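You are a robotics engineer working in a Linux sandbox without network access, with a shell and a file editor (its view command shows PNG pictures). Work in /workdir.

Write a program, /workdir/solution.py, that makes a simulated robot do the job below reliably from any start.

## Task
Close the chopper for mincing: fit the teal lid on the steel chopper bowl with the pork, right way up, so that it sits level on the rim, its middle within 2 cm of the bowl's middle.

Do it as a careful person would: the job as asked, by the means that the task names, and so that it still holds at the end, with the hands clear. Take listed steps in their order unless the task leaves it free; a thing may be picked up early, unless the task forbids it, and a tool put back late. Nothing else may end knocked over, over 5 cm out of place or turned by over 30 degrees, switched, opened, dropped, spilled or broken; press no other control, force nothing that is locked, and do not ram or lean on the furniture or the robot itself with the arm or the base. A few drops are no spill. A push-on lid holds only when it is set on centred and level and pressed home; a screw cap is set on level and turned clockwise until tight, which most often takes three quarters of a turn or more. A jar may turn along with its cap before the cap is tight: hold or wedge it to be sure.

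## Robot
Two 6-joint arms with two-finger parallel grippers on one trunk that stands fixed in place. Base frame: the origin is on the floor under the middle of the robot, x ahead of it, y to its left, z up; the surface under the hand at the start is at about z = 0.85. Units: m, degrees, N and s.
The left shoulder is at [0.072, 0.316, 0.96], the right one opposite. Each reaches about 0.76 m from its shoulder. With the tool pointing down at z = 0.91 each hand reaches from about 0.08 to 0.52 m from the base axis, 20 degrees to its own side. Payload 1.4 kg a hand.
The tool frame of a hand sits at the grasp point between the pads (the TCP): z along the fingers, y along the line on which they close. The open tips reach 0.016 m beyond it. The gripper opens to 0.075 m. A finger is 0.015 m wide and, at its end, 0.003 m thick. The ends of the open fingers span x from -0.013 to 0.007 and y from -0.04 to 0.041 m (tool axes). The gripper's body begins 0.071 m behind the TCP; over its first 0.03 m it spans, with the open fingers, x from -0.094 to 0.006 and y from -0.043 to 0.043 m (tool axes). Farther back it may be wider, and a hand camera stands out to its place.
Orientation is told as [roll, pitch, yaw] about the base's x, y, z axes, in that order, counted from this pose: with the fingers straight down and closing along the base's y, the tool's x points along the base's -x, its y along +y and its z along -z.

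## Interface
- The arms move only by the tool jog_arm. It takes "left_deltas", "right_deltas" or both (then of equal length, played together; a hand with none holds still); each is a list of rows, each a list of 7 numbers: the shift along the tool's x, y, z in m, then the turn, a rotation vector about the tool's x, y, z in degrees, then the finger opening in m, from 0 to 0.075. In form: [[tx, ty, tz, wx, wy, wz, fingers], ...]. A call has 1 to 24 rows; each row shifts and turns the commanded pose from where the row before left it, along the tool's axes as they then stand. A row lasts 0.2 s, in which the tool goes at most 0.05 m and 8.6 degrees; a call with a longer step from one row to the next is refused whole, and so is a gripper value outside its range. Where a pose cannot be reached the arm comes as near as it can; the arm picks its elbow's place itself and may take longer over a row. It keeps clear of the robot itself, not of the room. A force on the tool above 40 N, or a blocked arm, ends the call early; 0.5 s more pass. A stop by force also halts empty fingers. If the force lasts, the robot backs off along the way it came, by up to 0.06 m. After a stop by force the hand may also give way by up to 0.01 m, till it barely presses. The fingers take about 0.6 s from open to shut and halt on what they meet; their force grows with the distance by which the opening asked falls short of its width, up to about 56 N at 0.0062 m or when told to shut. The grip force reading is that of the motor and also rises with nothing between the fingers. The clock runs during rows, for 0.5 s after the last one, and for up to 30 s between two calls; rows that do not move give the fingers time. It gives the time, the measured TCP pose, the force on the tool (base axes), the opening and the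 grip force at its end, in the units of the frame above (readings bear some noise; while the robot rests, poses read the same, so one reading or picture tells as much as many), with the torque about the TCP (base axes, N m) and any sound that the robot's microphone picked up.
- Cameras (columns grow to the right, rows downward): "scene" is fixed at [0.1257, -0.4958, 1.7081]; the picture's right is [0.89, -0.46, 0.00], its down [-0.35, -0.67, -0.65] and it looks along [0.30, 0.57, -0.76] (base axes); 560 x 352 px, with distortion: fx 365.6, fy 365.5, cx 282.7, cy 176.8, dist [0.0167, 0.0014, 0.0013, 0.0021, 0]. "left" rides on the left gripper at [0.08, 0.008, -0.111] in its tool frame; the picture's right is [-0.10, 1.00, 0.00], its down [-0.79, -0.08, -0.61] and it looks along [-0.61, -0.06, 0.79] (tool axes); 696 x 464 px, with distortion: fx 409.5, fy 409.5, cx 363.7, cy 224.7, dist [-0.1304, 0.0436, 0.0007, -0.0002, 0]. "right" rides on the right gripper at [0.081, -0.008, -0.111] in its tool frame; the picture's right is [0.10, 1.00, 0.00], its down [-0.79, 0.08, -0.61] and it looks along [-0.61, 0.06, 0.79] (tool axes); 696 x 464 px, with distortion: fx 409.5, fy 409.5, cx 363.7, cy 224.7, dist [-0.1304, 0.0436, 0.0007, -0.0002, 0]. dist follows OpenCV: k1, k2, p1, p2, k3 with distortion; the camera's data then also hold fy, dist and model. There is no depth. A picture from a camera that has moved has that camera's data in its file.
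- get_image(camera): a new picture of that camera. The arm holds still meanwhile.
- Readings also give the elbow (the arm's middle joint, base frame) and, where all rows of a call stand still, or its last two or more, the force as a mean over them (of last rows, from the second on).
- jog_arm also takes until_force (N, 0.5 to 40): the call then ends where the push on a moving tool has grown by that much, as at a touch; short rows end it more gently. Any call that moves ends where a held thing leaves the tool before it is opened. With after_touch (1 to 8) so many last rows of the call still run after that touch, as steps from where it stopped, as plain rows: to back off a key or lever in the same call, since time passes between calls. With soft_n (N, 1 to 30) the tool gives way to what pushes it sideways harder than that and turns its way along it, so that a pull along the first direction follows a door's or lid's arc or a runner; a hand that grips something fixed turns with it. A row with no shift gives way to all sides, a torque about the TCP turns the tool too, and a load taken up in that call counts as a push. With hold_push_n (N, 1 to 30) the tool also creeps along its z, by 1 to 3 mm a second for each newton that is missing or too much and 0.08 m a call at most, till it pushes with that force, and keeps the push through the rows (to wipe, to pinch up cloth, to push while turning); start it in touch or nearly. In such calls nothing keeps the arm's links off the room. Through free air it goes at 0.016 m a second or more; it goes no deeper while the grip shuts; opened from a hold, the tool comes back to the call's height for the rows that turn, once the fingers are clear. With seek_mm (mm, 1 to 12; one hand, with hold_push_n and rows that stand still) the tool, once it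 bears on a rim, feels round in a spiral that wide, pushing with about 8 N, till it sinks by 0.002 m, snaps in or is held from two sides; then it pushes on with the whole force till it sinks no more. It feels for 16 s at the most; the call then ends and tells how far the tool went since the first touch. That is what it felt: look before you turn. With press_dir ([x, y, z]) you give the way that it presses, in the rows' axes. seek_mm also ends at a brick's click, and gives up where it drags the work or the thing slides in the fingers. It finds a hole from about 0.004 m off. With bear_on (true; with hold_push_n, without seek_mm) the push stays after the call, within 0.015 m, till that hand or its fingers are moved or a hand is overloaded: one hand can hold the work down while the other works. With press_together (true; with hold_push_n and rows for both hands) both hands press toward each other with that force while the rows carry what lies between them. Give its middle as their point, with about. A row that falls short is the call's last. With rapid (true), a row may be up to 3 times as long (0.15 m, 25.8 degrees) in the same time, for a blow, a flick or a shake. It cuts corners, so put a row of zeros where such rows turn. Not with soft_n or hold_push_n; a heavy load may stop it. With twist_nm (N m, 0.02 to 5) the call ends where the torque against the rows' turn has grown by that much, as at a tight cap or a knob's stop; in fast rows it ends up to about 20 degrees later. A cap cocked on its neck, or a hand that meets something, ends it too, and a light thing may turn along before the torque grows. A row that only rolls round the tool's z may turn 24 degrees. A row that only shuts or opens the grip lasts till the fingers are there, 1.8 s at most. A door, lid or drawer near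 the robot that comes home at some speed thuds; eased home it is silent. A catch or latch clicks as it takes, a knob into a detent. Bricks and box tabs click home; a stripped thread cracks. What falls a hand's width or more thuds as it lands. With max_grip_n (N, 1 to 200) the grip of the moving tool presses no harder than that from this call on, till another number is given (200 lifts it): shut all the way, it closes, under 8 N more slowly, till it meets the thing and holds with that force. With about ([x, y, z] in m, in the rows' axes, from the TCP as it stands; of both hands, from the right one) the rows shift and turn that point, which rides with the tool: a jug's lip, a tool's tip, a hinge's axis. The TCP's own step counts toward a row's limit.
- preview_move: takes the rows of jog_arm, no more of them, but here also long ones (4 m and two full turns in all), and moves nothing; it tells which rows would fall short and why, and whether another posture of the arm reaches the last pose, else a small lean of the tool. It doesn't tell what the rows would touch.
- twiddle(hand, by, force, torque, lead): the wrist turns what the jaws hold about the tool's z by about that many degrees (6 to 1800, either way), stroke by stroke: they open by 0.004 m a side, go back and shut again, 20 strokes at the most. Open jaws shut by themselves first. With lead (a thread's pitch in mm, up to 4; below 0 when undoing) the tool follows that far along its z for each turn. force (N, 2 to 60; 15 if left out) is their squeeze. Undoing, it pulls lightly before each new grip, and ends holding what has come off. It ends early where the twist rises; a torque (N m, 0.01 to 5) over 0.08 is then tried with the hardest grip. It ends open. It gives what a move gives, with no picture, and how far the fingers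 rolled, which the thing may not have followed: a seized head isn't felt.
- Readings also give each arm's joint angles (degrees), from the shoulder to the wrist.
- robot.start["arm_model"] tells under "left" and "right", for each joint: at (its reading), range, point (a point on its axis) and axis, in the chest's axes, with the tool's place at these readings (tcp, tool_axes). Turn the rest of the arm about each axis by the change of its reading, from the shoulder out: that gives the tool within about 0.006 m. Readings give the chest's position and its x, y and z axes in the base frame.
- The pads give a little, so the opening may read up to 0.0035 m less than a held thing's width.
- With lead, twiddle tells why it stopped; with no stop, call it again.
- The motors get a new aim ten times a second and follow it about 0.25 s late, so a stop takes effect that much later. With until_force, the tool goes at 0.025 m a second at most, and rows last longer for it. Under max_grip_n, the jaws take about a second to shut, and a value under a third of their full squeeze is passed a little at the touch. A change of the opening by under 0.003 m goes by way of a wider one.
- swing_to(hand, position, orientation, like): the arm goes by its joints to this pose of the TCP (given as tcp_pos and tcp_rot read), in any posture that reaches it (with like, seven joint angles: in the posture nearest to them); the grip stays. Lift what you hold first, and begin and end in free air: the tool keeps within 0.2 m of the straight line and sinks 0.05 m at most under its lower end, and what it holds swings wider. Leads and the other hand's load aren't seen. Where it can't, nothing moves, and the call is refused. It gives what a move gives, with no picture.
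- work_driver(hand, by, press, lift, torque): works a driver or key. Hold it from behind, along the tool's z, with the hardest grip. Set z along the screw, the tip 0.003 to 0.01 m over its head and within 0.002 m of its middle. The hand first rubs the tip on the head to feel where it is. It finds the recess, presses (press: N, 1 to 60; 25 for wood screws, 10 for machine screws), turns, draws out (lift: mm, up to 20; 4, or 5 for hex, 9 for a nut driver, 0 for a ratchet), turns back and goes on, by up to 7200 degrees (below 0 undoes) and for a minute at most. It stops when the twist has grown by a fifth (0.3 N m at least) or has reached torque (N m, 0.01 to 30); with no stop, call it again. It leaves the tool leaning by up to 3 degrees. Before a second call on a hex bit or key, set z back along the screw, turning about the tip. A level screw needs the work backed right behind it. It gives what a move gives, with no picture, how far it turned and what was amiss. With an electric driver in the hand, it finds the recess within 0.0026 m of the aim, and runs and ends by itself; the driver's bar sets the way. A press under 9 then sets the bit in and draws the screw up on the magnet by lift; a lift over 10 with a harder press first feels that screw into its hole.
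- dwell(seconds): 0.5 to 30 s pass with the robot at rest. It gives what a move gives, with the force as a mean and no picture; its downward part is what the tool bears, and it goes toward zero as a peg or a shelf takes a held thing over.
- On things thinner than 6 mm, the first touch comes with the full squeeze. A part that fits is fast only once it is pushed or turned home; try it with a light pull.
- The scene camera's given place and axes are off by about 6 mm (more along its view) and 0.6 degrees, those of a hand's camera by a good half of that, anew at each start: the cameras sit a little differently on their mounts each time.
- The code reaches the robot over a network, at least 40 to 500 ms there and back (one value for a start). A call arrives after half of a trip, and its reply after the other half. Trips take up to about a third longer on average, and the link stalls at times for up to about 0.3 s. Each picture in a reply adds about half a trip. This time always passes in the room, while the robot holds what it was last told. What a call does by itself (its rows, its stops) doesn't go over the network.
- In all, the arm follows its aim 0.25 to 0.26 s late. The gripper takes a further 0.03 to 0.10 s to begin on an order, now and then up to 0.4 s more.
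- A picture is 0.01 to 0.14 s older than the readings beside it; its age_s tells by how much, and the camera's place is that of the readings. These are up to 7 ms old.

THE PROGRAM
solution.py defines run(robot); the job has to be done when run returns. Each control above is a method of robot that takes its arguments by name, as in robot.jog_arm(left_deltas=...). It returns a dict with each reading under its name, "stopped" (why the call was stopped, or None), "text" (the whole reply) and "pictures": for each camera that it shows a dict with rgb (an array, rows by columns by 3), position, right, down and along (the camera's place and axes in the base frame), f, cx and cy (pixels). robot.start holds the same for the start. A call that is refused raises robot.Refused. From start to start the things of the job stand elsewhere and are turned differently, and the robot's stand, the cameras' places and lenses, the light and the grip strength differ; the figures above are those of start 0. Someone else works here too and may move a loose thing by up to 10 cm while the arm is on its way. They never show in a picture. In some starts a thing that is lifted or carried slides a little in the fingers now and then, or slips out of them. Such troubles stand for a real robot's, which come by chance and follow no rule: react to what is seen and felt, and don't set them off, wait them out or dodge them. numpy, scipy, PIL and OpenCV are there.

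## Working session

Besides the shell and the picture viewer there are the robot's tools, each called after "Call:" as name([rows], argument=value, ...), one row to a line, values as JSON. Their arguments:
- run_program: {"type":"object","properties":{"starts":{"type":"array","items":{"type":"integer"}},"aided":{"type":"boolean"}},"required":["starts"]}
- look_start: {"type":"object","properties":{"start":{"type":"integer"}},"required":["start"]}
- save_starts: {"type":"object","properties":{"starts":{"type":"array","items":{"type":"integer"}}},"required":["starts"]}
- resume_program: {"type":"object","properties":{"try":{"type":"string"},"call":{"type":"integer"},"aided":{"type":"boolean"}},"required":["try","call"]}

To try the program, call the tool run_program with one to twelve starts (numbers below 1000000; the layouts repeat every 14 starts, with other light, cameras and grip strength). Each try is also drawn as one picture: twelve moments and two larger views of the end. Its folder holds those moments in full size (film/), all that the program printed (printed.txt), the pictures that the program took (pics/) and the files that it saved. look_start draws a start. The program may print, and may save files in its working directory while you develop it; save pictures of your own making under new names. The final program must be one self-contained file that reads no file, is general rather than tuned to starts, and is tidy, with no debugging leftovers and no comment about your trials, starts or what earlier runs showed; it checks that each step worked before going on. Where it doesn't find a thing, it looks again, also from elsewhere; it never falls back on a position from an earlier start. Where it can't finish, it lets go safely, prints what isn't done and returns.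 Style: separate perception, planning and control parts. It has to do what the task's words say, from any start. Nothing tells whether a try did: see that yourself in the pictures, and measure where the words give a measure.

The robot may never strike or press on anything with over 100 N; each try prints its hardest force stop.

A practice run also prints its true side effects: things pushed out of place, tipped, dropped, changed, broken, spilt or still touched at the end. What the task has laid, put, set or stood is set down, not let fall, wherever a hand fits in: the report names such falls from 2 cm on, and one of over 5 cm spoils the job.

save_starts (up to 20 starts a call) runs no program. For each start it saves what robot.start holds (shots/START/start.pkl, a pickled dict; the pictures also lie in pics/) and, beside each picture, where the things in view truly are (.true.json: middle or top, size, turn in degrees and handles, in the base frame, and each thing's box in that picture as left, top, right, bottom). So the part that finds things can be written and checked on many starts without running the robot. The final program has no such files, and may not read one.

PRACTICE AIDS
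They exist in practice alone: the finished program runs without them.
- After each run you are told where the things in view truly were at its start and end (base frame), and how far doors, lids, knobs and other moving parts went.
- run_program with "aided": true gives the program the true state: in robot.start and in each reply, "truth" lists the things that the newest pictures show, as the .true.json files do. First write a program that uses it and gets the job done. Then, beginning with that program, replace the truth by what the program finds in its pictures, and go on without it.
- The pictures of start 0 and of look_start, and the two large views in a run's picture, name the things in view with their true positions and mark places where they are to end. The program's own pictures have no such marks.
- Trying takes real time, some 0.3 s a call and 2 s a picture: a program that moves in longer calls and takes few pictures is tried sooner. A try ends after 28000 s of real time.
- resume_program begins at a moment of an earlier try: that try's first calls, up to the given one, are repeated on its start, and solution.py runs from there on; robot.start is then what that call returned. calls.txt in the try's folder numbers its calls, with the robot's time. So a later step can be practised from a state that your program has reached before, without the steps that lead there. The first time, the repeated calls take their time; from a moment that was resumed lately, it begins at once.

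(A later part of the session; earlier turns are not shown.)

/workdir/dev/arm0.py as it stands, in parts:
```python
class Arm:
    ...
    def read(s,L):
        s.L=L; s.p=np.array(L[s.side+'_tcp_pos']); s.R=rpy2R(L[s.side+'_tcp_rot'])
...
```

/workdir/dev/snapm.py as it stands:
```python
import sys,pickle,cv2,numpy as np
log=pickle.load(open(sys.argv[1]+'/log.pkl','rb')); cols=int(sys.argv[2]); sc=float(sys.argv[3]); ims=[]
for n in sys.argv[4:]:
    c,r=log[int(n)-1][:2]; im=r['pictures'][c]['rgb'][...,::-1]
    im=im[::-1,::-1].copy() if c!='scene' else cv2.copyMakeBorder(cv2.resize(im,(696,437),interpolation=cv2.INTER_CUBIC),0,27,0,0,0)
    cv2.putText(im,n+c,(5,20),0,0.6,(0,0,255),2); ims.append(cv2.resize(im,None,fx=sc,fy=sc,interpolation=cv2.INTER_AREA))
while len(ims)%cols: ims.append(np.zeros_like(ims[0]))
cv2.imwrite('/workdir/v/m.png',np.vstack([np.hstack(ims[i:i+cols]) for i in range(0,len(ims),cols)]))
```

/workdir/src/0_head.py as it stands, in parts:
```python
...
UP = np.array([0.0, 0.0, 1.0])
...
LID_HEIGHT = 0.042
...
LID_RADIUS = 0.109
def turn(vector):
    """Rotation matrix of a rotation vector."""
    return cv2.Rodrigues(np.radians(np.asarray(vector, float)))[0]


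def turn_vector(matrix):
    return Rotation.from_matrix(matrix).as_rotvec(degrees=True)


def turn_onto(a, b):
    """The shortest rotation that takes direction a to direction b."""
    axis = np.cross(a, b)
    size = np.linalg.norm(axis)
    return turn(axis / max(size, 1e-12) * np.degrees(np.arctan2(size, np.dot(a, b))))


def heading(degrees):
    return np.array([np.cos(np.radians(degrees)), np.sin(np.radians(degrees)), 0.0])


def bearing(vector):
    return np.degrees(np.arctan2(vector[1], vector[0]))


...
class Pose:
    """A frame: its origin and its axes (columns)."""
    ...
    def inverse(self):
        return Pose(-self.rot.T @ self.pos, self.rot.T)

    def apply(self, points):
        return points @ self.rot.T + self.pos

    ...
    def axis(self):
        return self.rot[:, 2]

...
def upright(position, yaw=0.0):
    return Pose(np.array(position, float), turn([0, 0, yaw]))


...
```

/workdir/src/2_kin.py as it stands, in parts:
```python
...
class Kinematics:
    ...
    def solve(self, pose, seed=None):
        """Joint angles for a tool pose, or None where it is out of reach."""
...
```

Call:
run_program(starts=[1], aided=true)

```text
start 1: the program ran to its end; ended at 65 s after 69 calls; force stops 0; side effects: none; picture: runs/005_start1/film.png
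truly, at the start (base frame, m): teal chopper lid middle [0.523, 0.331, 0.871], turned -90.0 degrees; chopper bowl rim top [0.481, 0.031, 0.98], turned -90.0 degrees; cooker more key middle [0.503, -0.303, 0.91], slid to -0.0 (shut 0.0, open 0.002); cooker less key middle [0.503, -0.272, 0.91], slid to -0.0 (shut 0.0, open 0.002); black induction cooker middle [0.657, -0.227, 0.88], turned -90.0 degrees; shallow steel pan middle [0.638, -0.498, 0.896], turned -90.0 degrees; domed steel lid middle [0.638, -0.498, 0.963], turned -90.0 degrees; steel stock pot middle [0.705, -0.226, 1.005], turned -90.0 degrees; white chopper spindle middle [0.481, 0.031, 0.931], turned -90.0 degrees; steel chopper bowl middle [0.481, 0.031, 0.916], turned -66.0 degrees; orange gas valve middle [0.013, 0.438, 0.655], turned to 0.0 degrees (shut 0.0, open 180.0); yellow gas hose middle [0.59, 0.554, 0.827]; dark steel tray middle [0.655, -0.569, 0.858], turned -90.0 degrees; second left drawer unit drawer middle [0.632, -0.075, 0.579], slid to 0.0 (shut 0.0, open 0.495)
truly, at the end (base frame, m): teal chopper lid middle [0.48, 0.029, 0.992], turned -129.0 degrees; chopper bowl rim top [0.481, 0.031, 0.98], turned -90.0 degrees; steel chopper bowl middle [0.481, 0.031, 0.916], turned -66.0 degrees; white chopper spindle middle [0.481, 0.031, 0.931], turned -90.0 degrees; steel stock pot middle [0.705, -0.226, 1.005], turned -90.0 degrees; black induction cooker middle [0.657, -0.227, 0.88], turned -90.0 degrees; yellow gas hose middle [0.59, 0.554, 0.827]
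truly, parts that move: cooker more key slides from 0 (shut) to 2 (open) mm: -0 at the start, -0 to -0 on the way, -0 at the end; cooker less key slides from 0 (shut) to 2 (open) mm: -0 at the start, -0 to -0 on the way, -0 at the end; orange gas valve turns from 0 (shut) to 180 (open) degrees: 0 at the start, 0 to 0 on the way, 0 at the end; second left drawer unit drawer slides from 0 (shut) to 495 (open) mm: 0 at the start, 0 to 0 on the way, 0 at the end; pulse key slides from 0 (shut) to 3 (open) mm: -0 at the start, -0 to -0 on the way, -0 at the end; round middle key slides from 0 (shut) to 3 (open) mm: -0 at the start, -0 to -0 on the way, -0 at the end; crescent key slides from 0 (shut) to 3 (open) mm: -0 at the start, -0 to -0 on the way, -0 at the end
 [0.523, 0.331, 0.871] 0 -90.0 [0.481, 0.031, 0.916] 0.0752
[ 0.41401709 -0.15007084  1.1237331 ] [21.93081629 11.00998717 62.07892659 73.16216391 86.09079704 -5.83182178]
   snap 3 bowl [0.523, 0.331, 0.871] 0 -90.0 [0.481, 0.031, 0.916] 0.0752
[0.36459125 0.3167277  1.00081583] [ -2.49220222 -13.21098886 114.77335712  45.62261473  92.12701519
   3.29085365]
   snap 5 look [0.523, 0.331, 0.871] 0 -90.0 [0.481, 0.031, 0.916] 0.0001
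hover [0.1 0.3 0. ] [-0.1 -0.2  0.2] [-0.3 -0.7  0.5]
   snap 7 hover [0.523, 0.331, 0.871] 0 -90.0 [0.481, 0.031, 0.916] 0.0238
down 0.012 [ 0.2 -1.  -0.2] [-0.3 -0.1 -0.2] [ 0.3 -0.4  2.1]
down 0.006 [-0.2 -0.4 -1.6] [-0.1 -0.  -0.1] [0.  0.3 2.1]
down 0.003 [-0.2  0.3 -0.6] [-0.  0. -0.] [ 0.5 -0.1  2.3]
down 0 [ 0.2 -0.1 -1.8] [-0.   0.2 -0. ] [-0.4  0.1  2.7]
down -0.003 [-0.8 -0.6 -1.6] [-0.   0.2 -0.1] [0.7 0.5 2.4]
down -0.006 [-0.4 -0.1 -1.5] [-0.   0.1 -0. ] [-0.1 -0.4  3.2]
down -0.009 [-0.1  0.8 -1.1] [-0.   0.1 -0. ] [-0.2 -0.6  2. ]
   snap 8 down [0.523, 0.331, 0.871] 0 -90.0 [0.481, 0.031, 0.916] 0.0238
[0.5067 0.3787 0.8872] [ 2.6  1.1 -1.1]
   snap 9 shut [0.521, 0.334, 0.871] 0 -92.0 [0.481, 0.031, 0.916] 0.0023
   snap 10 lift [0.516, 0.336, 0.895] 3 -92.0 [0.481, 0.031, 0.916] 0.0023
   snap 12 high [0.517, 0.335, 1.054] 3 -93.0 [0.481, 0.031, 0.916] 0.0023
   snap 15 over [0.476, 0.027, 1.053] 3 -130.0 [0.481, 0.031, 0.916] 0.0023
h 0.03 [ 0.9 -0.5 -1.8] [-0.2 -0.  -0. ] [ 1.1 -2.1 -1.2]
   snap 16 h0.03 [0.482, 0.031, 1.02] 3 -130.0 [0.481, 0.031, 0.916] 0.0023
h 0.022 [ 0.9  1.3 -2.2] [ 0.1 -0.1  0.2] [ 3.8 -2.   0.2]
   snap 17 h0.022 [0.482, 0.032, 1.012] 3 -129.0 [0.481, 0.031, 0.916] 0.0023
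h 0.022 [ 0.2 -0.1 -0.7] [ 0.1 -0.3 -0. ] [ 0.5 -0.8 -2.7]
   snap 18 h0.022 [0.482, 0.032, 1.013] 3 -129.0 [0.481, 0.031, 0.916] 0.0023
h 0.014 [-0.1  0.  -0.9] [-0.2  0.3  0.1] [ 0.7  1.3 -0.8]
   snap 21 h0.014 [0.481, 0.032, 1.005] 3 -129.0 [0.481, 0.031, 0.916] 0.0023
h 0.007 [-0.3  0.2  0.1] [0.1 0.2 0.2] [0.5 1.4 0.9]
   snap 22 h0.007 [0.481, 0.031, 0.999] 3 -129.0 [0.481, 0.031, 0.916] 0.0023
h 0.0 [ 0.6 -1.4  0.5] [-0.2 -0.2 -0. ] [ 1.6 -0.4 -2.7]
   snap 25 h0.0 [0.482, 0.029, 0.994] 1 -129.0 [0.481, 0.031, 0.916] 0.0023
h -0.002 [ 0.4 -1.3  2.4] [-0.6 -0.9 -0.1] [ 4.7 -1.8  0. ]
   snap 26 h-0.002 [0.481, 0.029, 0.994] 1 -129.0 [0.481, 0.031, 0.916] 0.0023
   snap 28 open [0.48, 0.029, 0.992] 0 -129.0 [0.481, 0.031, 0.916] 0.0194
   snap 30 end [0.48, 0.029, 0.992] 0 -129.0 [0.481, 0.031, 0.916] 0.0194
```

```bash
cd /workdir; python3 dev/snapm.py runs/005_start1 2 1 4 6 9 2 14 30
```

```text
(no output)
```

View /workdir/v/m.png

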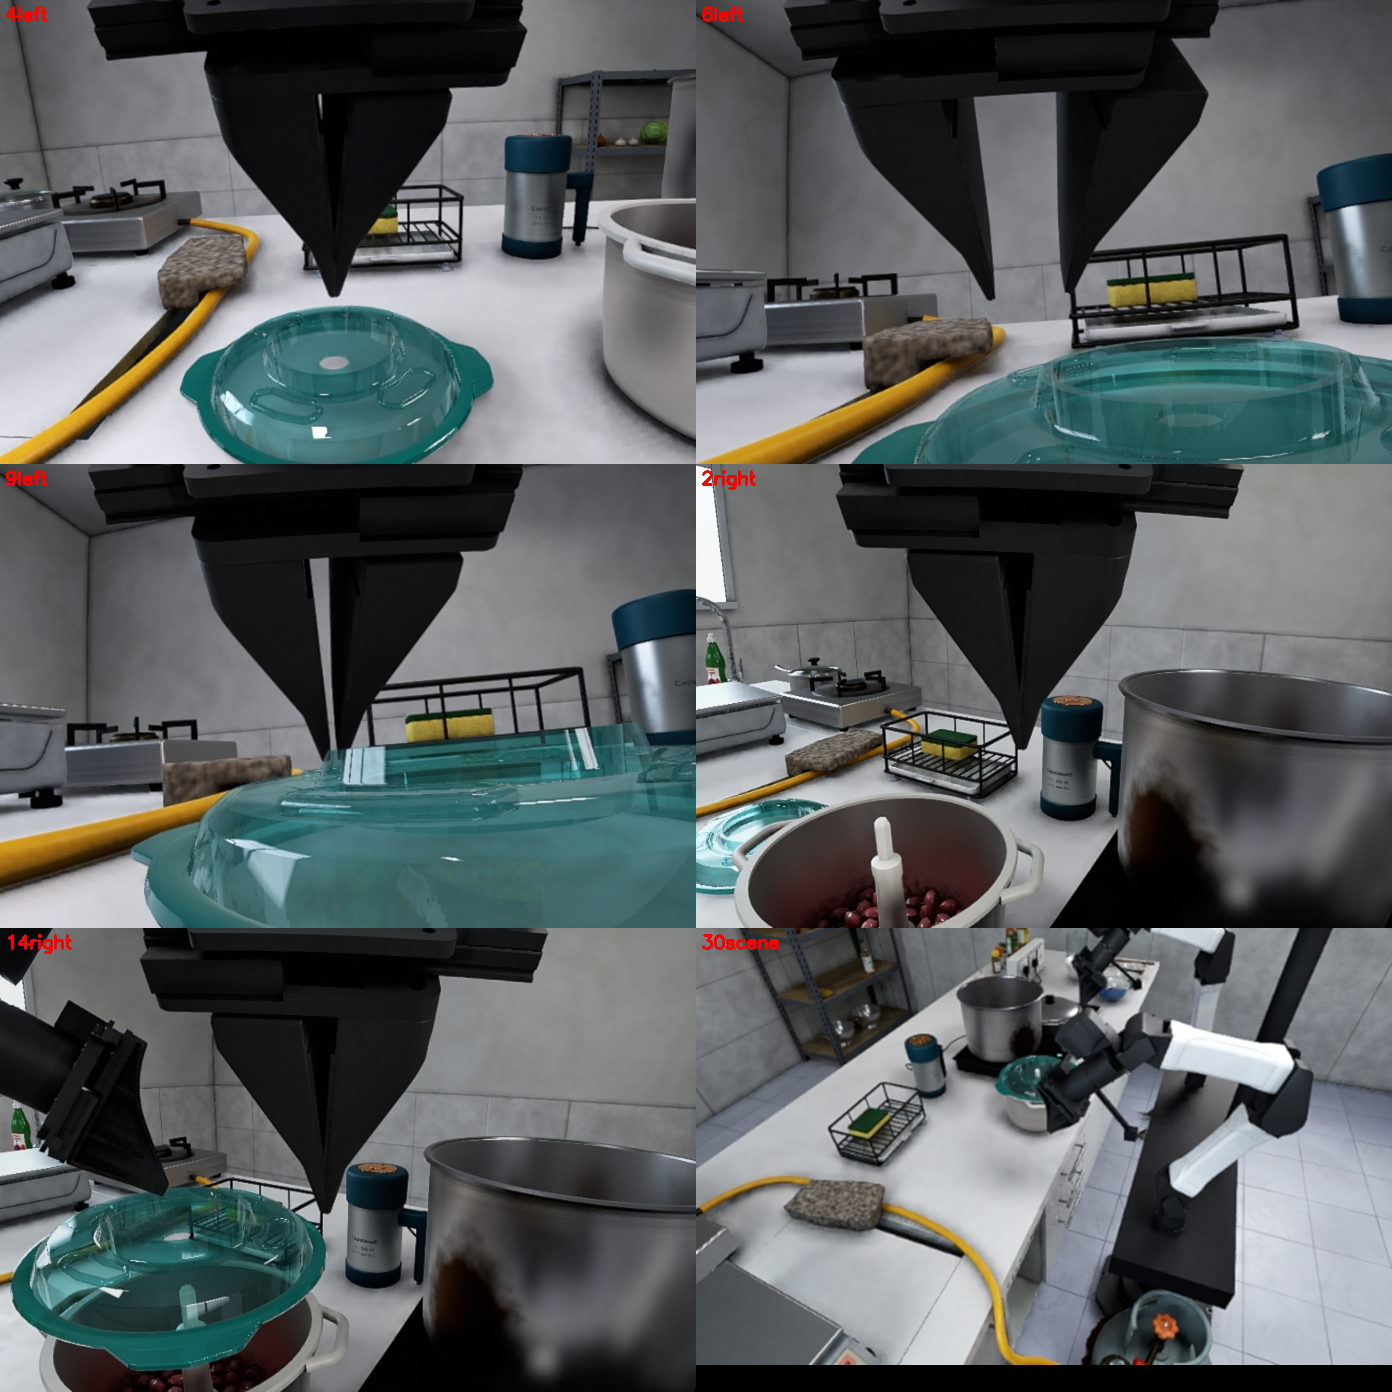

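```bash
cd /workdir/src; cat > 1_perc.py <<'EOF'
# ============================================================================
# Perception
# ============================================================================

class Picture:
    """One picture with its camera's read pose and lens."""

    def __init__(self, data):
        self.rgb = np.asarray(data["rgb"], np.float32)
        axes = np.array([data["right"], data["down"], data["along"]], float).T
        self.pose = Pose(np.array(data["position"], float), Rotation.from_matrix(axes).as_matrix())
        self.focal = np.array([data["f"], data.get("fy", data["f"])], float)
        self.centre = np.array([data["cx"], data["cy"]], float)
        self.dist = np.array(data.get("dist", np.zeros(5)), float)

    def sights(self, points):
        """Undistorted picture coordinates at unit depth."""
        local = (points - self.pose.pos) @ self.pose.rot
        return local[..., :2] / np.maximum(local[..., 2:], 0.005)

    def project(self, points):
        x, y = np.moveaxis(np.clip(self.sights(points), -2, 2), -1, 0)
        k1, k2, p1, p2, k3 = self.dist
        r2 = x * x + y * y
        gain = 1 + r2 * (k1 + r2 * (k2 + r2 * k3))
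        bent = np.stack([x * gain + 2 * p1 * x * y + p2 * (r2 + 2 * x * x),
                         y * gain + 2 * p2 * x * y + p1 * (r2 + 2 * y * y)], -1)
        return bent * self.focal + self.centre

    def ray(self, pixel):
        matrix = np.diag([*self.focal, 1.0])
        matrix[:2, 2] = self.centre
        sight = cv2.undistortPoints(np.reshape(pixel, (1, 1, 2)).astype(float), matrix, self.dist).ravel()
        ray = self.pose.rot @ np.r_[sight, 1.0]
        return ray / np.linalg.norm(ray)

    def contains(self, pixels, border=3):
        size = np.array(self.rgb.shape[1::-1])
        return np.all((pixels >= border) & (pixels <= size - 1 - border), axis=-1)

    def teal(self):
        """How teal each pixel is: about 0 on greys, 30 to 90 on the lid."""
        red, green, blue = np.moveaxis(self.rgb, -1, 0)
        return (green + blue) / 2 - red - 0.5 * np.abs(green - blue)

    def darkness(self):
        return -60 * np.log(self.rgb.mean(axis=2) + 40)


def sample(image, pixels):
    x, y = np.moveaxis(pixels.astype(np.float32), -1, 0)
    return cv2.remap(image, x, y, cv2.INTER_LINEAR, borderMode=cv2.BORDER_REPLICATE)


def rings(*profile):
    """Points on circles about the z axis, given as (radius, height)."""
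    angles = np.linspace(0, 2 * np.pi, 96, endpoint=False)
    return np.vstack([np.c_[r * np.cos(angles), r * np.sin(angles), np.full(96, z)] for r, z in profile])


@dataclass
class Shape:
    """A thing as a union of convex parts, and how its outline shows in a picture."""
    parts: list
    channel: object     # picture -> image that is higher inside the outline
    contrast: object    # values inside and outside -> strength of the edge

    def outline(self, pose, picture, spacing):
        """Points of the thing on its outline, and the outward normals in the picture."""
        hulls = []
        for part in self.parts:
            flat = picture.sights(pose.apply(part)) * picture.focal
            order = cv2.convexHull(flat.astype(np.float32), returnPoints=False)[:, 0]
            corners = flat[order]
            sides = np.roll(corners, -1, 0) - corners
            lengths = np.maximum(np.linalg.norm(sides, axis=1), 1e-9)
            hulls.append((part[order], corners, lengths, sides[:, ::-1] * [1, -1] / lengths[:, None]))
        points, normals = [], []
        for hull in hulls:
            solid, corners, lengths, outward = hull
            ends = np.r_[0, np.cumsum(lengths)]
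            stations = np.arange(0, ends[-1], spacing)
            side = np.searchsorted(ends, stations, "right") - 1
            part = ((stations - ends[side]) / lengths[side])[:, None]
            spots = solid[side] * (1 - part) + np.roll(solid, -1, 0)[side] * part
            flat = picture.sights(pose.apply(spots)) * picture.focal
            free = np.linalg.norm(flat / picture.focal, axis=1) < 1.5
            for other in hulls:
                if other is not hull:
                    free &= (flat @ other[3].T - np.sum(other[1] * other[3], 1)).max(1) > 0.2
            points.append(spots[free])
            normals.append(outward[side][free])
        return np.vstack(points), np.vstack(normals)


def lid_tab(side):
    edge = [(0.1085, -22.3), (0.1235, -11.3), (0.1235, -5.6), (0.1235, 0),
            (0.1235, 5.6), (0.1235, 11.3), (0.1085, 22.3)]
    return np.array([side * r * heading(a) + z * UP for r, a in edge for z in (0.0095, 0.0132)])


# The lid's frame is at the middle of its skirt's lower edge, x along the tabs.
LID = Shape([rings((0.0944, 0.0), (0.0954, 0.009)),
             rings((LID_RADIUS, 0.0098), (LID_RADIUS, 0.0136)),
             rings((0.1000, 0.013), (0.0894, 0.0288), (0.080, 0.0331), (0.052, 0.0345)),
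             rings((0.0560, 0.031), (0.0528, LID_HEIGHT)),
             lid_tab(1), lid_tab(-1)],
            Picture.teal, lambda inside, outside: inside - outside - 0.7 * np.maximum(outside - 8, 0))
# The bowl's frame is at the middle of its rim.
MOUTH = Shape([rings((0.0965, 0.0))], Picture.darkness, lambda inside, outside: inside - outside)


def find_edges(shape, image, pixels, normals, reach):
    """The best edge along each normal: its offset in pixels and a weight from 0 to 1."""
    steps = np.arange(-reach - 1.5, reach + 1.75, 0.5)
    line = pixels[:, None] + steps[:, None] * normals[:, None]
    along = (normals[:, ::-1] * [1, -1])[:, None]
    profile = sum(sample(image, line + side * along) for side in (-1, 0, 1)) / 3
    strength = shape.contrast(profile[:, :-6], profile[:, 6:])
    best = (strength * (1 - 0.3 * (steps[3:-3] / reach) ** 2)).argmax(1)
    rows = np.arange(len(best))
    window = profile[rows[:, None], best[:, None] + np.arange(7)]
    height = window[:, :1] - window[:, 6:]
    inside = np.clip((window[:, 1:6] - window[:, 6:]) / np.where(np.abs(height) < 1e-3, 1e-3, height), 0, 1)
    offsets = steps[best + 3] + (inside.sum(1) - 2.5) * 0.5
    return offsets, np.clip((strength[rows, best] - 5) / 20, 0, 1)


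@dataclass
class Sighting:
    """A fitted pose, the share of the outline in view, and the share of that which fits."""
    pose: Pose
    in_view: float
    match: float

    @property
    def score(self):
        return self.match * self.in_view


def fit(shape, picture, guess, shift_spread, turn_spread, reaches=(8, 6, 4, 3, 2, 2)):
    """Draws a shape's outline onto the edges in a picture, from a guess with these spreads."""
    image = shape.channel(picture)
    trust = np.diag(1 / np.r_[np.broadcast_to(shift_spread, 3), np.broadcast_to(turn_spread, 3)] ** 2)
    nudges = np.diag([1e-4] * 3 + [0.02] * 3)
    change = np.zeros(6)

    def posed(change):
        return Pose(guess.pos + change[:3], turn(change[3:]) @ guess.rot)

    for reach in reaches:
        points, normals = shape.outline(posed(change), picture, 4.0)
        pixels = picture.project(posed(change).apply(points))
        seen = picture.contains(pixels)
        if seen.sum() < 12:
            return Sighting(guess, 0.0, 0.0)
        points, normals, pixels = points[seen], normals[seen], pixels[seen]
        offsets, weights = find_edges(shape, image, pixels, normals, reach)
        slopes = np.array([np.sum((picture.project(posed(change + nudge).apply(points)) - pixels) * normals, 1)
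                           / nudge.sum() for nudge in nudges]).T
        step = np.zeros(6)
        for scale in np.geomspace(reach, max(reach / 6, 0.4), 8):
            misses = offsets - slopes @ step
            robust = weights / (1 + (misses / scale) ** 2) ** 2
            step = np.linalg.solve(slopes.T * robust @ slopes + trust, slopes.T * robust @ offsets - trust @ change)
        change += step
    fitting = (np.abs(offsets - slopes @ step) < 1.0) & (weights > 0.2)
    return Sighting(posed(change), seen.mean(), fitting.mean())


def search(shape, picture, guesses, reach, shift_spread, turn_spread, keep=4):
    """Slides each guess's outline over the picture by up to `reach` pixels and fits the best few."""
    smooth = cv2.GaussianBlur(shape.channel(picture), (0, 0), 1.0)
    height, width = smooth.shape
    grid = np.stack(np.meshgrid(np.arange(width), np.arange(height)), -1)
    slack = np.ones((2 * int(reach / 25 + 1) + 1,) * 2, np.uint8)
    half = reach // 2
    maps = []
    for angle in np.arange(16) * 22.5:
        across = 1.5 * heading(angle)[:2]
        strength = np.clip(shape.contrast(sample(smooth, grid - across), sample(smooth, grid + across)), 0, 25)
        maps.append(np.pad(cv2.dilate(strength, slack)[::2, ::2], 2 * half))
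    ranked = []
    for guess in guesses:
        points, normals = shape.outline(guess, picture, picture.focal[0] * 0.012
                                        / np.linalg.norm(guess.pos - picture.pose.pos))
        pixels = picture.project(guess.apply(points))
        near = picture.contains(pixels, -2 * half + 2)
        if near.sum() < 12:
            continue
        kinds = np.round(bearing(normals.T) / 22.5).astype(int) % 16
        cells = np.round(pixels / 2).astype(int) + half
        votes = sum(maps[kind][y:y + 2 * half + 1, x:x + 2 * half + 1]
                    for kind, (x, y) in zip(kinds[near], cells[near]))
        row, column = np.unravel_index(votes.argmax(), votes.shape)
        ranked.append((votes.max() / len(points), guess, 2.0 * (np.array([column, row]) - half)))
    sightings = [Sighting(upright(np.zeros(3)), 0.0, 0.0)]
    for _, guess, shift in sorted(ranked, key=lambda entry: -entry[0])[:keep]:
        eye, pixel = picture.pose.pos, picture.project(guess.pos)
        swing = turn_onto(picture.ray(pixel), picture.ray(pixel + shift))
        moved = Pose(eye + swing @ (guess.pos - eye), swing @ guess.rot)
        sightings.append(fit(shape, picture, moved, shift_spread, turn_spread))
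    return sorted(sightings, key=lambda sighting: -sighting.score)


EOF
cd ../dev; cat > lib.py <<'EOF'
import sys,pickle,json,glob,time
src=''.join(open(f).read() for f in sorted(glob.glob('/workdir/src/[0-9]_*.py')))
exec(compile(src,'src','exec'))
np.set_printoptions(precision=2,suppress=True,linewidth=220)
def loadpic(path):
    p=json.load(open(path+'.json')); p['rgb']=cv2.imread(path+'.png')[...,::-1].copy(); return Picture(p)
def draw(pic,items,S=1,box=None,rot=False,spacing=5):
    h,w=pic.rgb.shape[:2]; x0,y0,x1,y1=box or (0,0,w,h)
    im=cv2.resize(pic.rgb[y0:y1,x0:x1,::-1].astype(np.uint8),None,fx=S,fy=S,interpolation=cv2.INTER_CUBIC)
    for sh,pose,col in items:
        P=sh.outline(pose,pic,spacing)[0] if isinstance(sh,Shape) else sh
        for u,v in pic.project(pose.apply(P)):
            if abs(u)<2000 and abs(v)<2000: cv2.circle(im,(int(((u-x0+.5)*S-.5)*16),int(((v-y0+.5)*S-.5)*16)),16,col,-1,cv2.LINE_AA,4)
    return im[::-1,::-1].copy() if rot else im
def tile(ims,cols,out='/workdir/v/m.png'):
    H=max(i.shape[0] for i in ims); W=max(i.shape[1] for i in ims)
    ims=[cv2.copyMakeBorder(i,0,H-i.shape[0],0,W-i.shape[1],0) for i in ims]
    while len(ims)%cols: ims.append(np.zeros_like(ims[0]))
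    cv2.imwrite(out,np.vstack([np.hstack(ims[i:i+cols]) for i in range(0,len(ims),cols)]))
def shot(s):
    d=pickle.load(open(f'/workdir/shots/{s}/start.pkl','rb')); T={t['name']:t for t in json.load(open(f'/workdir/shots/{s}/pics/000_scene.true.json'))['things']}
    return d,T
EOF
cat > t4.py <<'EOF'
from lib import *
for s in sorted(int(x.split('/')[-1]) for x in glob.glob('../shots/*')):
    d,T=shot(s); pic=Picture(d['pictures']['scene']); t0=time.time()
    g=[upright([x,y,0.85],a) for x in np.arange(0.3,0.95,0.08) for y in np.arange(-0.3,0.75,0.08) for a in (0,45,90,135)]
    L=search(LID,pic,g,20,[.03,.03,.004],[1,1,30]); t1=time.time()
    g=[upright([x,y,0.98]) for x in np.arange(0.3,0.95,0.06) for y in np.arange(-0.35,0.6,0.06)]
    B=search(MOUTH,pic,g,16,[.03,.03,.004],[1,1,1],keep=8); t2=time.time()
    l=L[0];b=B[0]
    print(s,'lid',(l.pose.pos-np.r_[T['teal chopper lid']['centre'][:2],.85])*1000,round(bearing(l.pose.rot[:,0])),np.array([l.in_view,l.match]),'bowl',(b.pose.pos-T['chopper bowl rim']['top'])*1000,np.array([b.in_view,b.match]),[round(x.score,2) for x in B if np.linalg.norm(x.pose.pos-b.pose.pos)>0.05][:1],np.array([t1-t0,t2-t1]))
EOF
python3 t4.py
```

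```text
0 lid [-10.53  -9.19  -6.67] 90 [1.   0.88] bowl [-12.28  -8.36  -3.23] [1. 1.] [np.float64(0.72)] [0.82 0.24]
1 lid [-3.14 -1.74 -4.35] 90 [1. 1.] bowl [  0.15 -10.51 -10.72] [1. 1.] [np.float64(0.57)] [0.79 0.23]
2 lid [-2.32  3.46 -2.59] 90 [1. 1.] bowl [ 1.26 -6.86  8.42] [1. 1.] [np.float64(0.75)] [0.75 0.26]
3 lid [-5.84 -8.72  6.09] 90 [1. 1.] bowl [ 3.91 12.25 20.03] [1. 1.] [np.float64(0.67)] [0.81 0.25]
4 lid [ 3.88  0.28 -4.28] 90 [1. 1.] bowl [  4.22  -4.99 -10.23] [1. 1.] [np.float64(0.75)] [0.81 0.22]
5 lid [-1.92 -9.46 -7.18] 89 [0.86 0.88] bowl [16.08  1.68 11.36] [1.   0.99] [np.float64(0.44)] [0.79 0.22]
6 lid [ 7.67 -5.26 -0.64] 89 [1. 1.] bowl [-3.87 16.04 17.52] [1. 1.] [np.float64(0.67)] [0.82 0.22]
7 lid [ 4.75 -3.01 -1.25] 89 [1.   0.92] bowl [  3.94 -11.32  -9.52] [1. 1.] [np.float64(0.68)] [0.77 0.22]
8 lid [-9.75 11.31 -6.61] 90 [1.   0.88] bowl [-11.56   1.38   2.87] [1. 1.] [np.float64(0.81)] [0.78 0.21]
9 lid [ -4.58 -31.9  -12.53] 90 [1. 1.] bowl [ -8.21 -33.24  -7.2 ] [1. 1.] [np.float64(0.88)] [0.8  0.24]
10 lid [1.72 7.17 7.6 ] 91 [1.   0.92] bowl [-3.45 17.61 14.27] [1. 1.] [np.float64(0.68)] [0.77 0.23]
11 lid [-2.11 -5.43  3.7 ] 91 [0.94 1.  ] bowl [ -1.53 -11.7   -1.41] [1. 1.] [np.float64(0.72)] [0.78 0.23]
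12 lid [ 4.44  8.99 -7.44] 89 [1. 1.] bowl [-12.07  11.93  13.13] [1. 1.] [np.float64(0.82)] [0.8  0.23]
13 lid [-1.42  3.07 -3.7 ] 91 [0.76 1.  ] bowl [ 7.75 20.49 13.71] [1. 1.] [np.float64(0.67)] [0.74 0.22]
14 lid [ 8.31 -8.49 -0.24] 90 [1.   0.89] bowl [  1.35 -15.66  15.33] [1. 1.] [np.float64(0.82)] [0.77 0.22]
15 lid [-17.6   11.15 -19.48] 91 [1.   0.85] bowl [-3.8   7.07  2.99] [1. 1.] [np.float64(0.58)] [0.78 0.25]
16 lid [ 23.71  21.71 -15.06] 88 [1.   0.91] bowl [ 6.96 -2.78 11.28] [1. 1.] [np.float64(0.79)] [0.8  0.24]
17 lid [12.81 -2.95  0.59] 90 [1. 1.] bowl [15.83 -9.52 -3.69] [1. 1.] [np.float64(0.55)] [0.78 0.23]
18 lid [5.65 6.19 0.27] 91 [1. 1.] bowl [ 3.74 14.84 11.09] [1. 1.] [np.float64(0.78)] [0.78 0.23]
19 lid [13.43 31.49 -7.01] 91 [1.   0.86] bowl [ 4.14  8.53 12.02] [1. 1.] [np.float64(0.61)] [0.79 0.26]
```

```bash
cd /workdir/dev; cat > t5.py <<'EOF'
from lib import *
l3=pickle.load(open('../runs/003_start0/log.pkl','rb')); l5=pickle.load(open('../runs/005_start1/log.pkl','rb'))
V=[(loadpic('../runs/002_start0/pics/'+n),[.531,.031,.98]) for n in('005_right','025_left','028_left')]+[(Picture(l3[0][1]['pictures']['right']),[.531,.031,.98]),(Picture(l5[1][1]['pictures']['right']),[.481,.031,.98])]
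ims=[]
for pic,c in V:
    t0=time.time()
    g=[Pose(np.array(c)+[x,y,0],turn([a,b,0])) for x in(-.03,0,.03) for y in (-.03,0,.03) for a in(-4,0,4) for b in(-4,0,4)]
    b=search(MOUTH,pic,g,70,.03,6)[0]
    print((b.pose.pos-c)*1000,b.pose.axis,b.in_view,b.match,np.linalg.norm(b.pose.pos-pic.pose.pos),np.linalg.norm(c-pic.pose.pos),time.time()-t0)
    P,N=MOUTH.outline(b.pose,pic,12); px=pic.project(b.pose.apply(P)); off,w=find_edges(MOUTH,MOUTH.channel(pic),px,N,2); print(off[w>0.5])
    body=Shape([rings((0.1055,-0.003),(0.1055,-0.008),(0.103,0)),rings((0.098,-0.008),(0.090,-0.10),(0.086,-0.118),(0.075,-0.13))],None,None)
    u,v=pic.project(b.pose.pos-0.04*UP).astype(int); r=int(0.15*410/np.linalg.norm(c-pic.pose.pos)); box=(max(u-r,0),max(v-int(r*.8),0),min(u+r,696),min(v+int(r*.8),464))
    ims.append(draw(pic,[(MOUTH,b.pose,(0,0,255)),(body,b.pose,(0,255,0)),(np.array([[0,0,0.028]]),b.pose,(255,0,0))],680/(2*r),box,True))
tile([ims[i] for i in (1,2,3,4)],2)
EOF
python3 t5.py
```

```text
[-9.24 14.42  7.74] [ 0.01 -0.02  1.  ] 1.0 0.7476635514018691 0.43867287006825073 0.43831388296516455 0.3143773078918457
[-0.01 -0.01 -0.07  0.    0.12  0.38 -0.08 -0.02  0.01 -0.01 -0.06 -0.04 -0.01  0.36  0.02 -0.01 -0.05 -0.17 -0.16  0.    0.53 -0.03 -0.1  -0.02  0.    0.34]
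[-0.19 -0.1   0.18] [-0.01 -0.02  1.  ] 1.0 0.7465753424657534 0.33239745085407885 0.3325737963219592 0.2946295738220215
[-0.07  0.07  0.33  0.33  0.03  0.07 -0.09 -0.02 -0.06  0.01  0.05  0.03 -0.01 -0.15 -0.01 -0.16  0.43  0.07  0.   -0.03  0.02 -0.01 -0.12 -0.32 -0.   -0.16 -0.09  0.08  0.05 -0.04 -0.01  0.14  0.03  0.08  2.7   2.82
 -0.17 -0.15 -0.13]
[ 0.04 -1.02  0.97] [-0.01 -0.01  1.  ] 1.0 0.875 0.24275863983640467 0.242492412252425 0.29714107513427734
[ 0.08  0.3   0.23  0.37  0.14  0.09  0.06  0.08 -0.06 -0.13 -0.45 -0.8  -0.81 -0.99 -0.78 -0.64  1.    1.17  0.47  0.3   0.07  0.03 -0.1  -0.03  0.04 -0.09  0.01 -0.02  0.    0.   -0.02 -0.04 -0.16 -0.05 -0.08  0.15
 -0.03  0.19  0.01 -0.05 -0.04 -0.1  -0.07 -0.02 -0.11 -0.    0.36  0.43  0.72  1.59  1.12 -0.01 -0.53 -0.48 -0.49 -0.24 -0.22  0.03  0.05  0.05]
[-10.76   8.93  12.44] [-0.01 -0.    1.  ] 1.0 0.9130434782608695 0.5142258031648905 0.519397429720248 0.2747802734375
[-0.02 -0.02 -0.01  0.44 -0.02 -0.07 -0.09 -0.08 -0.1  -0.06  0.37  0.49 -0.01  0.06  0.02  0.05 -0.01 -0.09 -0.03  0.01  0.02 -0.   -0.03  0.39 -0.05 -0.06 -0.04 -0.06]
[-15.38 -18.6  -23.2 ] [0.05 0.09 0.99] 0.7272727272727273 1.0 0.35454524149960254 0.36113064118127663 0.2717258930206299
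[-0.18 -0.13 -0.12 -0.07 -0.    0.32  0.05  0.09 -0.01 -0.01  0.08  0.1  -0.2   0.12  0.27  0.22  0.59 -0.04 -0.06  0.05 -0.02 -0.12  0.12  0.18  0.16  0.05  0.76 -0.19 -0.8  -0.75 -0.33 -0.26 -0.21 -0.14 -0.04  0.03
 -0.    0.17  0.19  0.23  0.28  0.2   0.09  0.06 -0.17]
```

View /workdir/v/m.png

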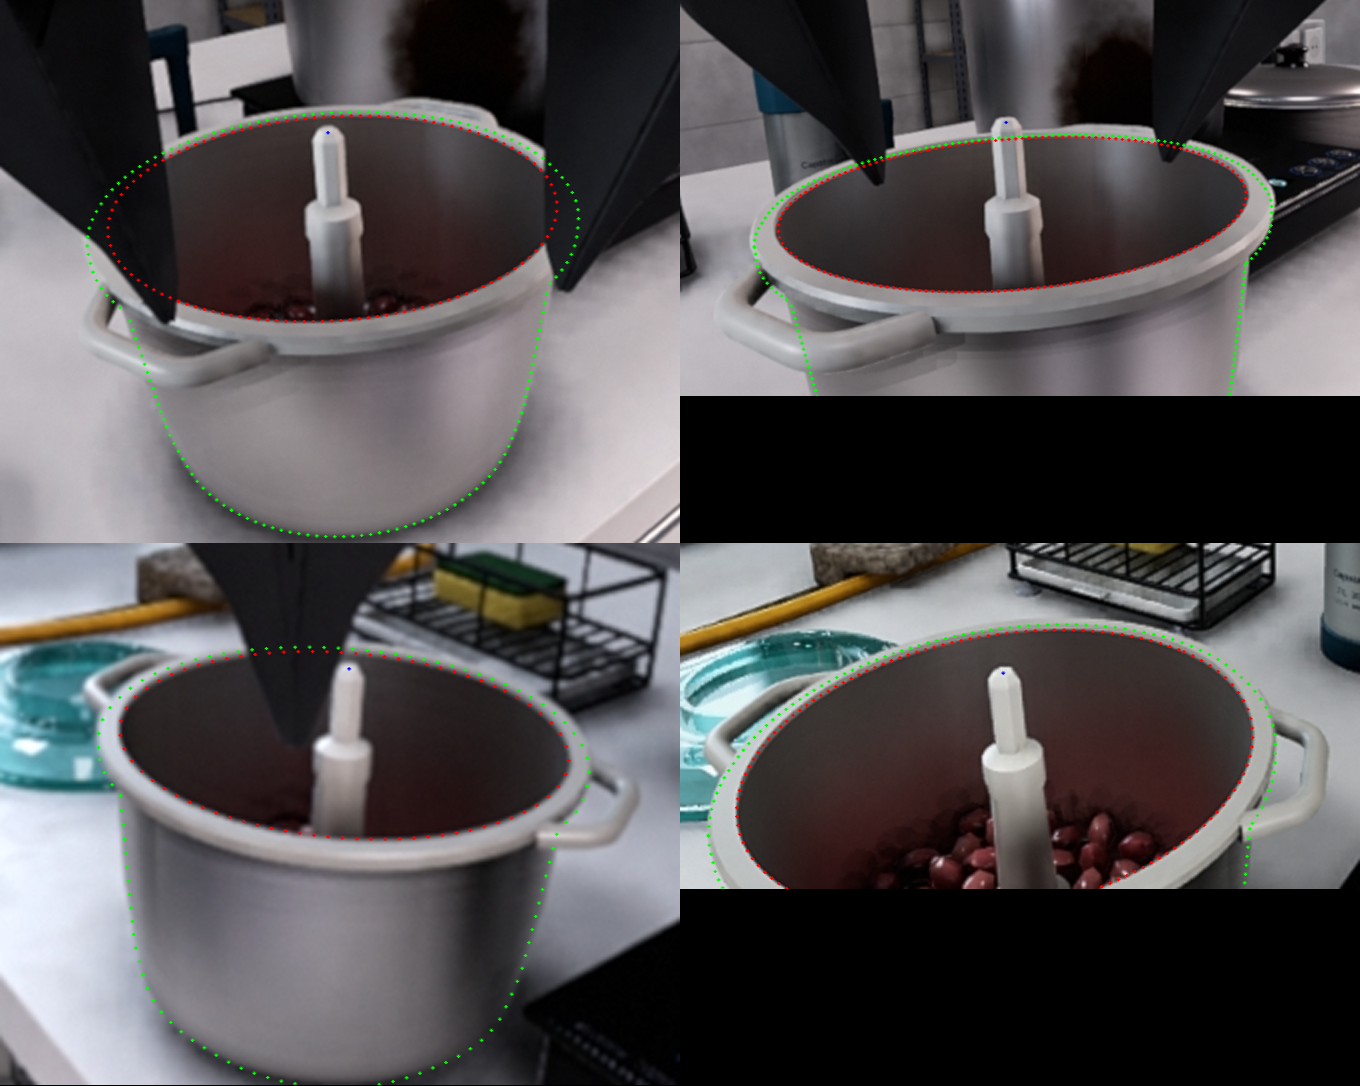

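```bash
cd /workdir/dev; cat > t6.py <<'EOF'
from lib import *
log=pickle.load(open('../runs/005_start1/log.pkl','rb'))
def tr(r):
    for t in r['truth']:
        if t['name']=='teal chopper lid': return t
def tl(r):
    t=tr(r); return upright(np.array(t['centre'])-0.021*UP,t['yaw'])
prev=None; ims=[]
for c,r,tag,(p,R),w in log:
    if c!='left': continue
    pic=Picture(r['pictures'][c]); tool=Pose(p,R)
    if prev is None: s=search(LID,pic,[Pose(tl(r).pos,turn([a,b,0])@tl(r).rot) for a in(-4,0,4) for b in (-4,0,4)],70,.03,6)[0]
    else:
        g=prev if tag in('hover','down','shut') else tool@inhand
        s=fit(LID,pic,g,.005,2,(30,20,14,8,6,4,3,2,2))
    prev=s.pose; inhand=tool.inverse()@s.pose
    tip=s.pose.inverse().apply(tool.apply(np.array([0.007,0,0.016])))
    print(tag,(s.pose.pos-tl(r).pos)*1000,turn_vector(s.pose.rot@tl(r).rot.T),np.array([s.in_view,s.match]),'tip',tip*1000,'tool',p*1000)
    ims.append(draw(pic,[(LID,s.pose,(0,0,255)),(np.array([[x,y,0.016] for x in(0.007,0,-0.008) for y in (-w/2,w/2)]),tool,(0,255,0))],1,(0,0,696,250),True))
tile(ims[:10],2)
pic=Picture(log[1][1]['pictures']['right']); c=np.array([.481,.031,.98])
B=search(MOUTH,pic,[Pose(c,turn([a,b,0])) for a in(-4,0,4) for b in(-4,0,4)],70,.03,6)[0].pose
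for cn,r,tag,(p,R),w in log[13:]:
    if cn!='right': continue
    pic=Picture(r['pictures'][cn]); g=B@upright(-c)@tl(r)
    s=fit(LID,pic,g,.01,4,(14,10,8,6,4,3,2,2)); rel=B.inverse()@s.pose
    print(tag,rel.pos*1000,'truth',(tl(r).pos-c)*1000,'tilt',np.degrees(rel.axis[:2]),tr(r)['tilt'],np.array([s.in_view,s.match]))
EOF
python3 t6.py
```

```text
look [-13.05  -5.43 -20.13] [-0.62  3.89 -0.59] [0.76 0.96] tip [  12.84 -152.82  144.93] tool [ 364.4  315.7 1002.2]
hover [ -8.38  -2.77 -16.38] [-0.17  2.6  -0.12] [0.49 0.96] tip [-52.46  -1.39  69.66] tool [507.5 379.3 918. ]
down [ -2.88  -0.94 -16.71] [-0.39  4.51 -0.22] [0.46 0.61] tip [-51.03  -7.22  39.59] tool [507.3 379.8 887.9]
shut [ -2.5   -1.88 -16.67] [-0.3   3.96 -0.23] [0.46 0.7 ] tip [-47.37  -7.38  38.81] tool [506.7 378.4 887.1]
lift [ -2.5   -0.95 -14.94] [ 1.85  5.03 -0.37] [0.46 0.72] tip [-47.56  -7.14  38.55] tool [503.1 379.9 914.5]
high [ -2.63  -3.28 -16.86] [ 2.29  4.42 -0.58] [0.46 0.73] tip [-47.35  -7.57  39.31] tool [ 503.8  376.2 1072.4]
over [  1.27  10.96 -17.71] [ 4.89  2.87 -0.45] [0.46 0.76] tip [-48.05  -7.35  39.5 ] tool [ 496.8   79.9 1070.8]
h0.014 [ -0.03   8.77 -17.39] [ 4.78  3.04 -1.32] [0.46 0.78] tip [-47.95  -7.05  39.72] tool [ 500.7   82.6 1023.2]
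h0.0 [ -0.89   8.42 -17.4 ] [ 3.07  3.38 -1.37] [0.46 0.76] tip [-47.88  -6.95  39.73] tool [ 501.    80.4 1010.8]
open [ -0.11   8.84 -18.04] [ 2.12  3.9  -0.91] [0.45 0.74] tip [-47.92  -6.39  41.33] tool [ 500.2   81.4 1008.7]
over [-0.53  0.63 49.5 ] truth [-5. -4. 52.] tilt [-2.15 -3.76] 3 [1.   0.86]
h0.03 [ 5.85  5.11 16.8 ] truth [ 1.  0. 19.] tilt [-2.44 -3.68] 3 [0.8  0.85]
h0.022 [5.84 6.64 8.28] truth [ 1.  1. 11.] tilt [-2.54 -3.99] 3 [0.71 0.95]
h0.022 [5.88 6.96 9.38] truth [ 1.  1. 12.] tilt [-2.72 -4.11] 3 [0.72 0.94]
h0.014 [4.97 6.35 1.62] truth [0. 1. 4.] tilt [-2.15 -3.72] 3 [0.67 0.96]
h0.007 [ 4.93  5.6  -4.02] truth [ 0.  0. -2.] tilt [-2.09 -3.8 ] 3 [0.65 0.95]
h0.0 [ 5.53  3.07 -8.99] truth [ 1. -2. -7.] tilt [-1.67 -1.8 ] 1 [0.62 0.95]
h-0.002 [ 5.23  2.38 -9.49] truth [ 0. -2. -7.] tilt [-2.   -0.85] 1 [0.62 0.95]
open [  3.61   2.91 -11.48] truth [-1. -2. -9.] tilt [-1.08 -0.83] 0 [0.62 0.93]
end [  3.71   3.01 -11.44] truth [-1. -2. -9.] tilt [-1.16 -0.88] 0 [0.62 1.  ]
```

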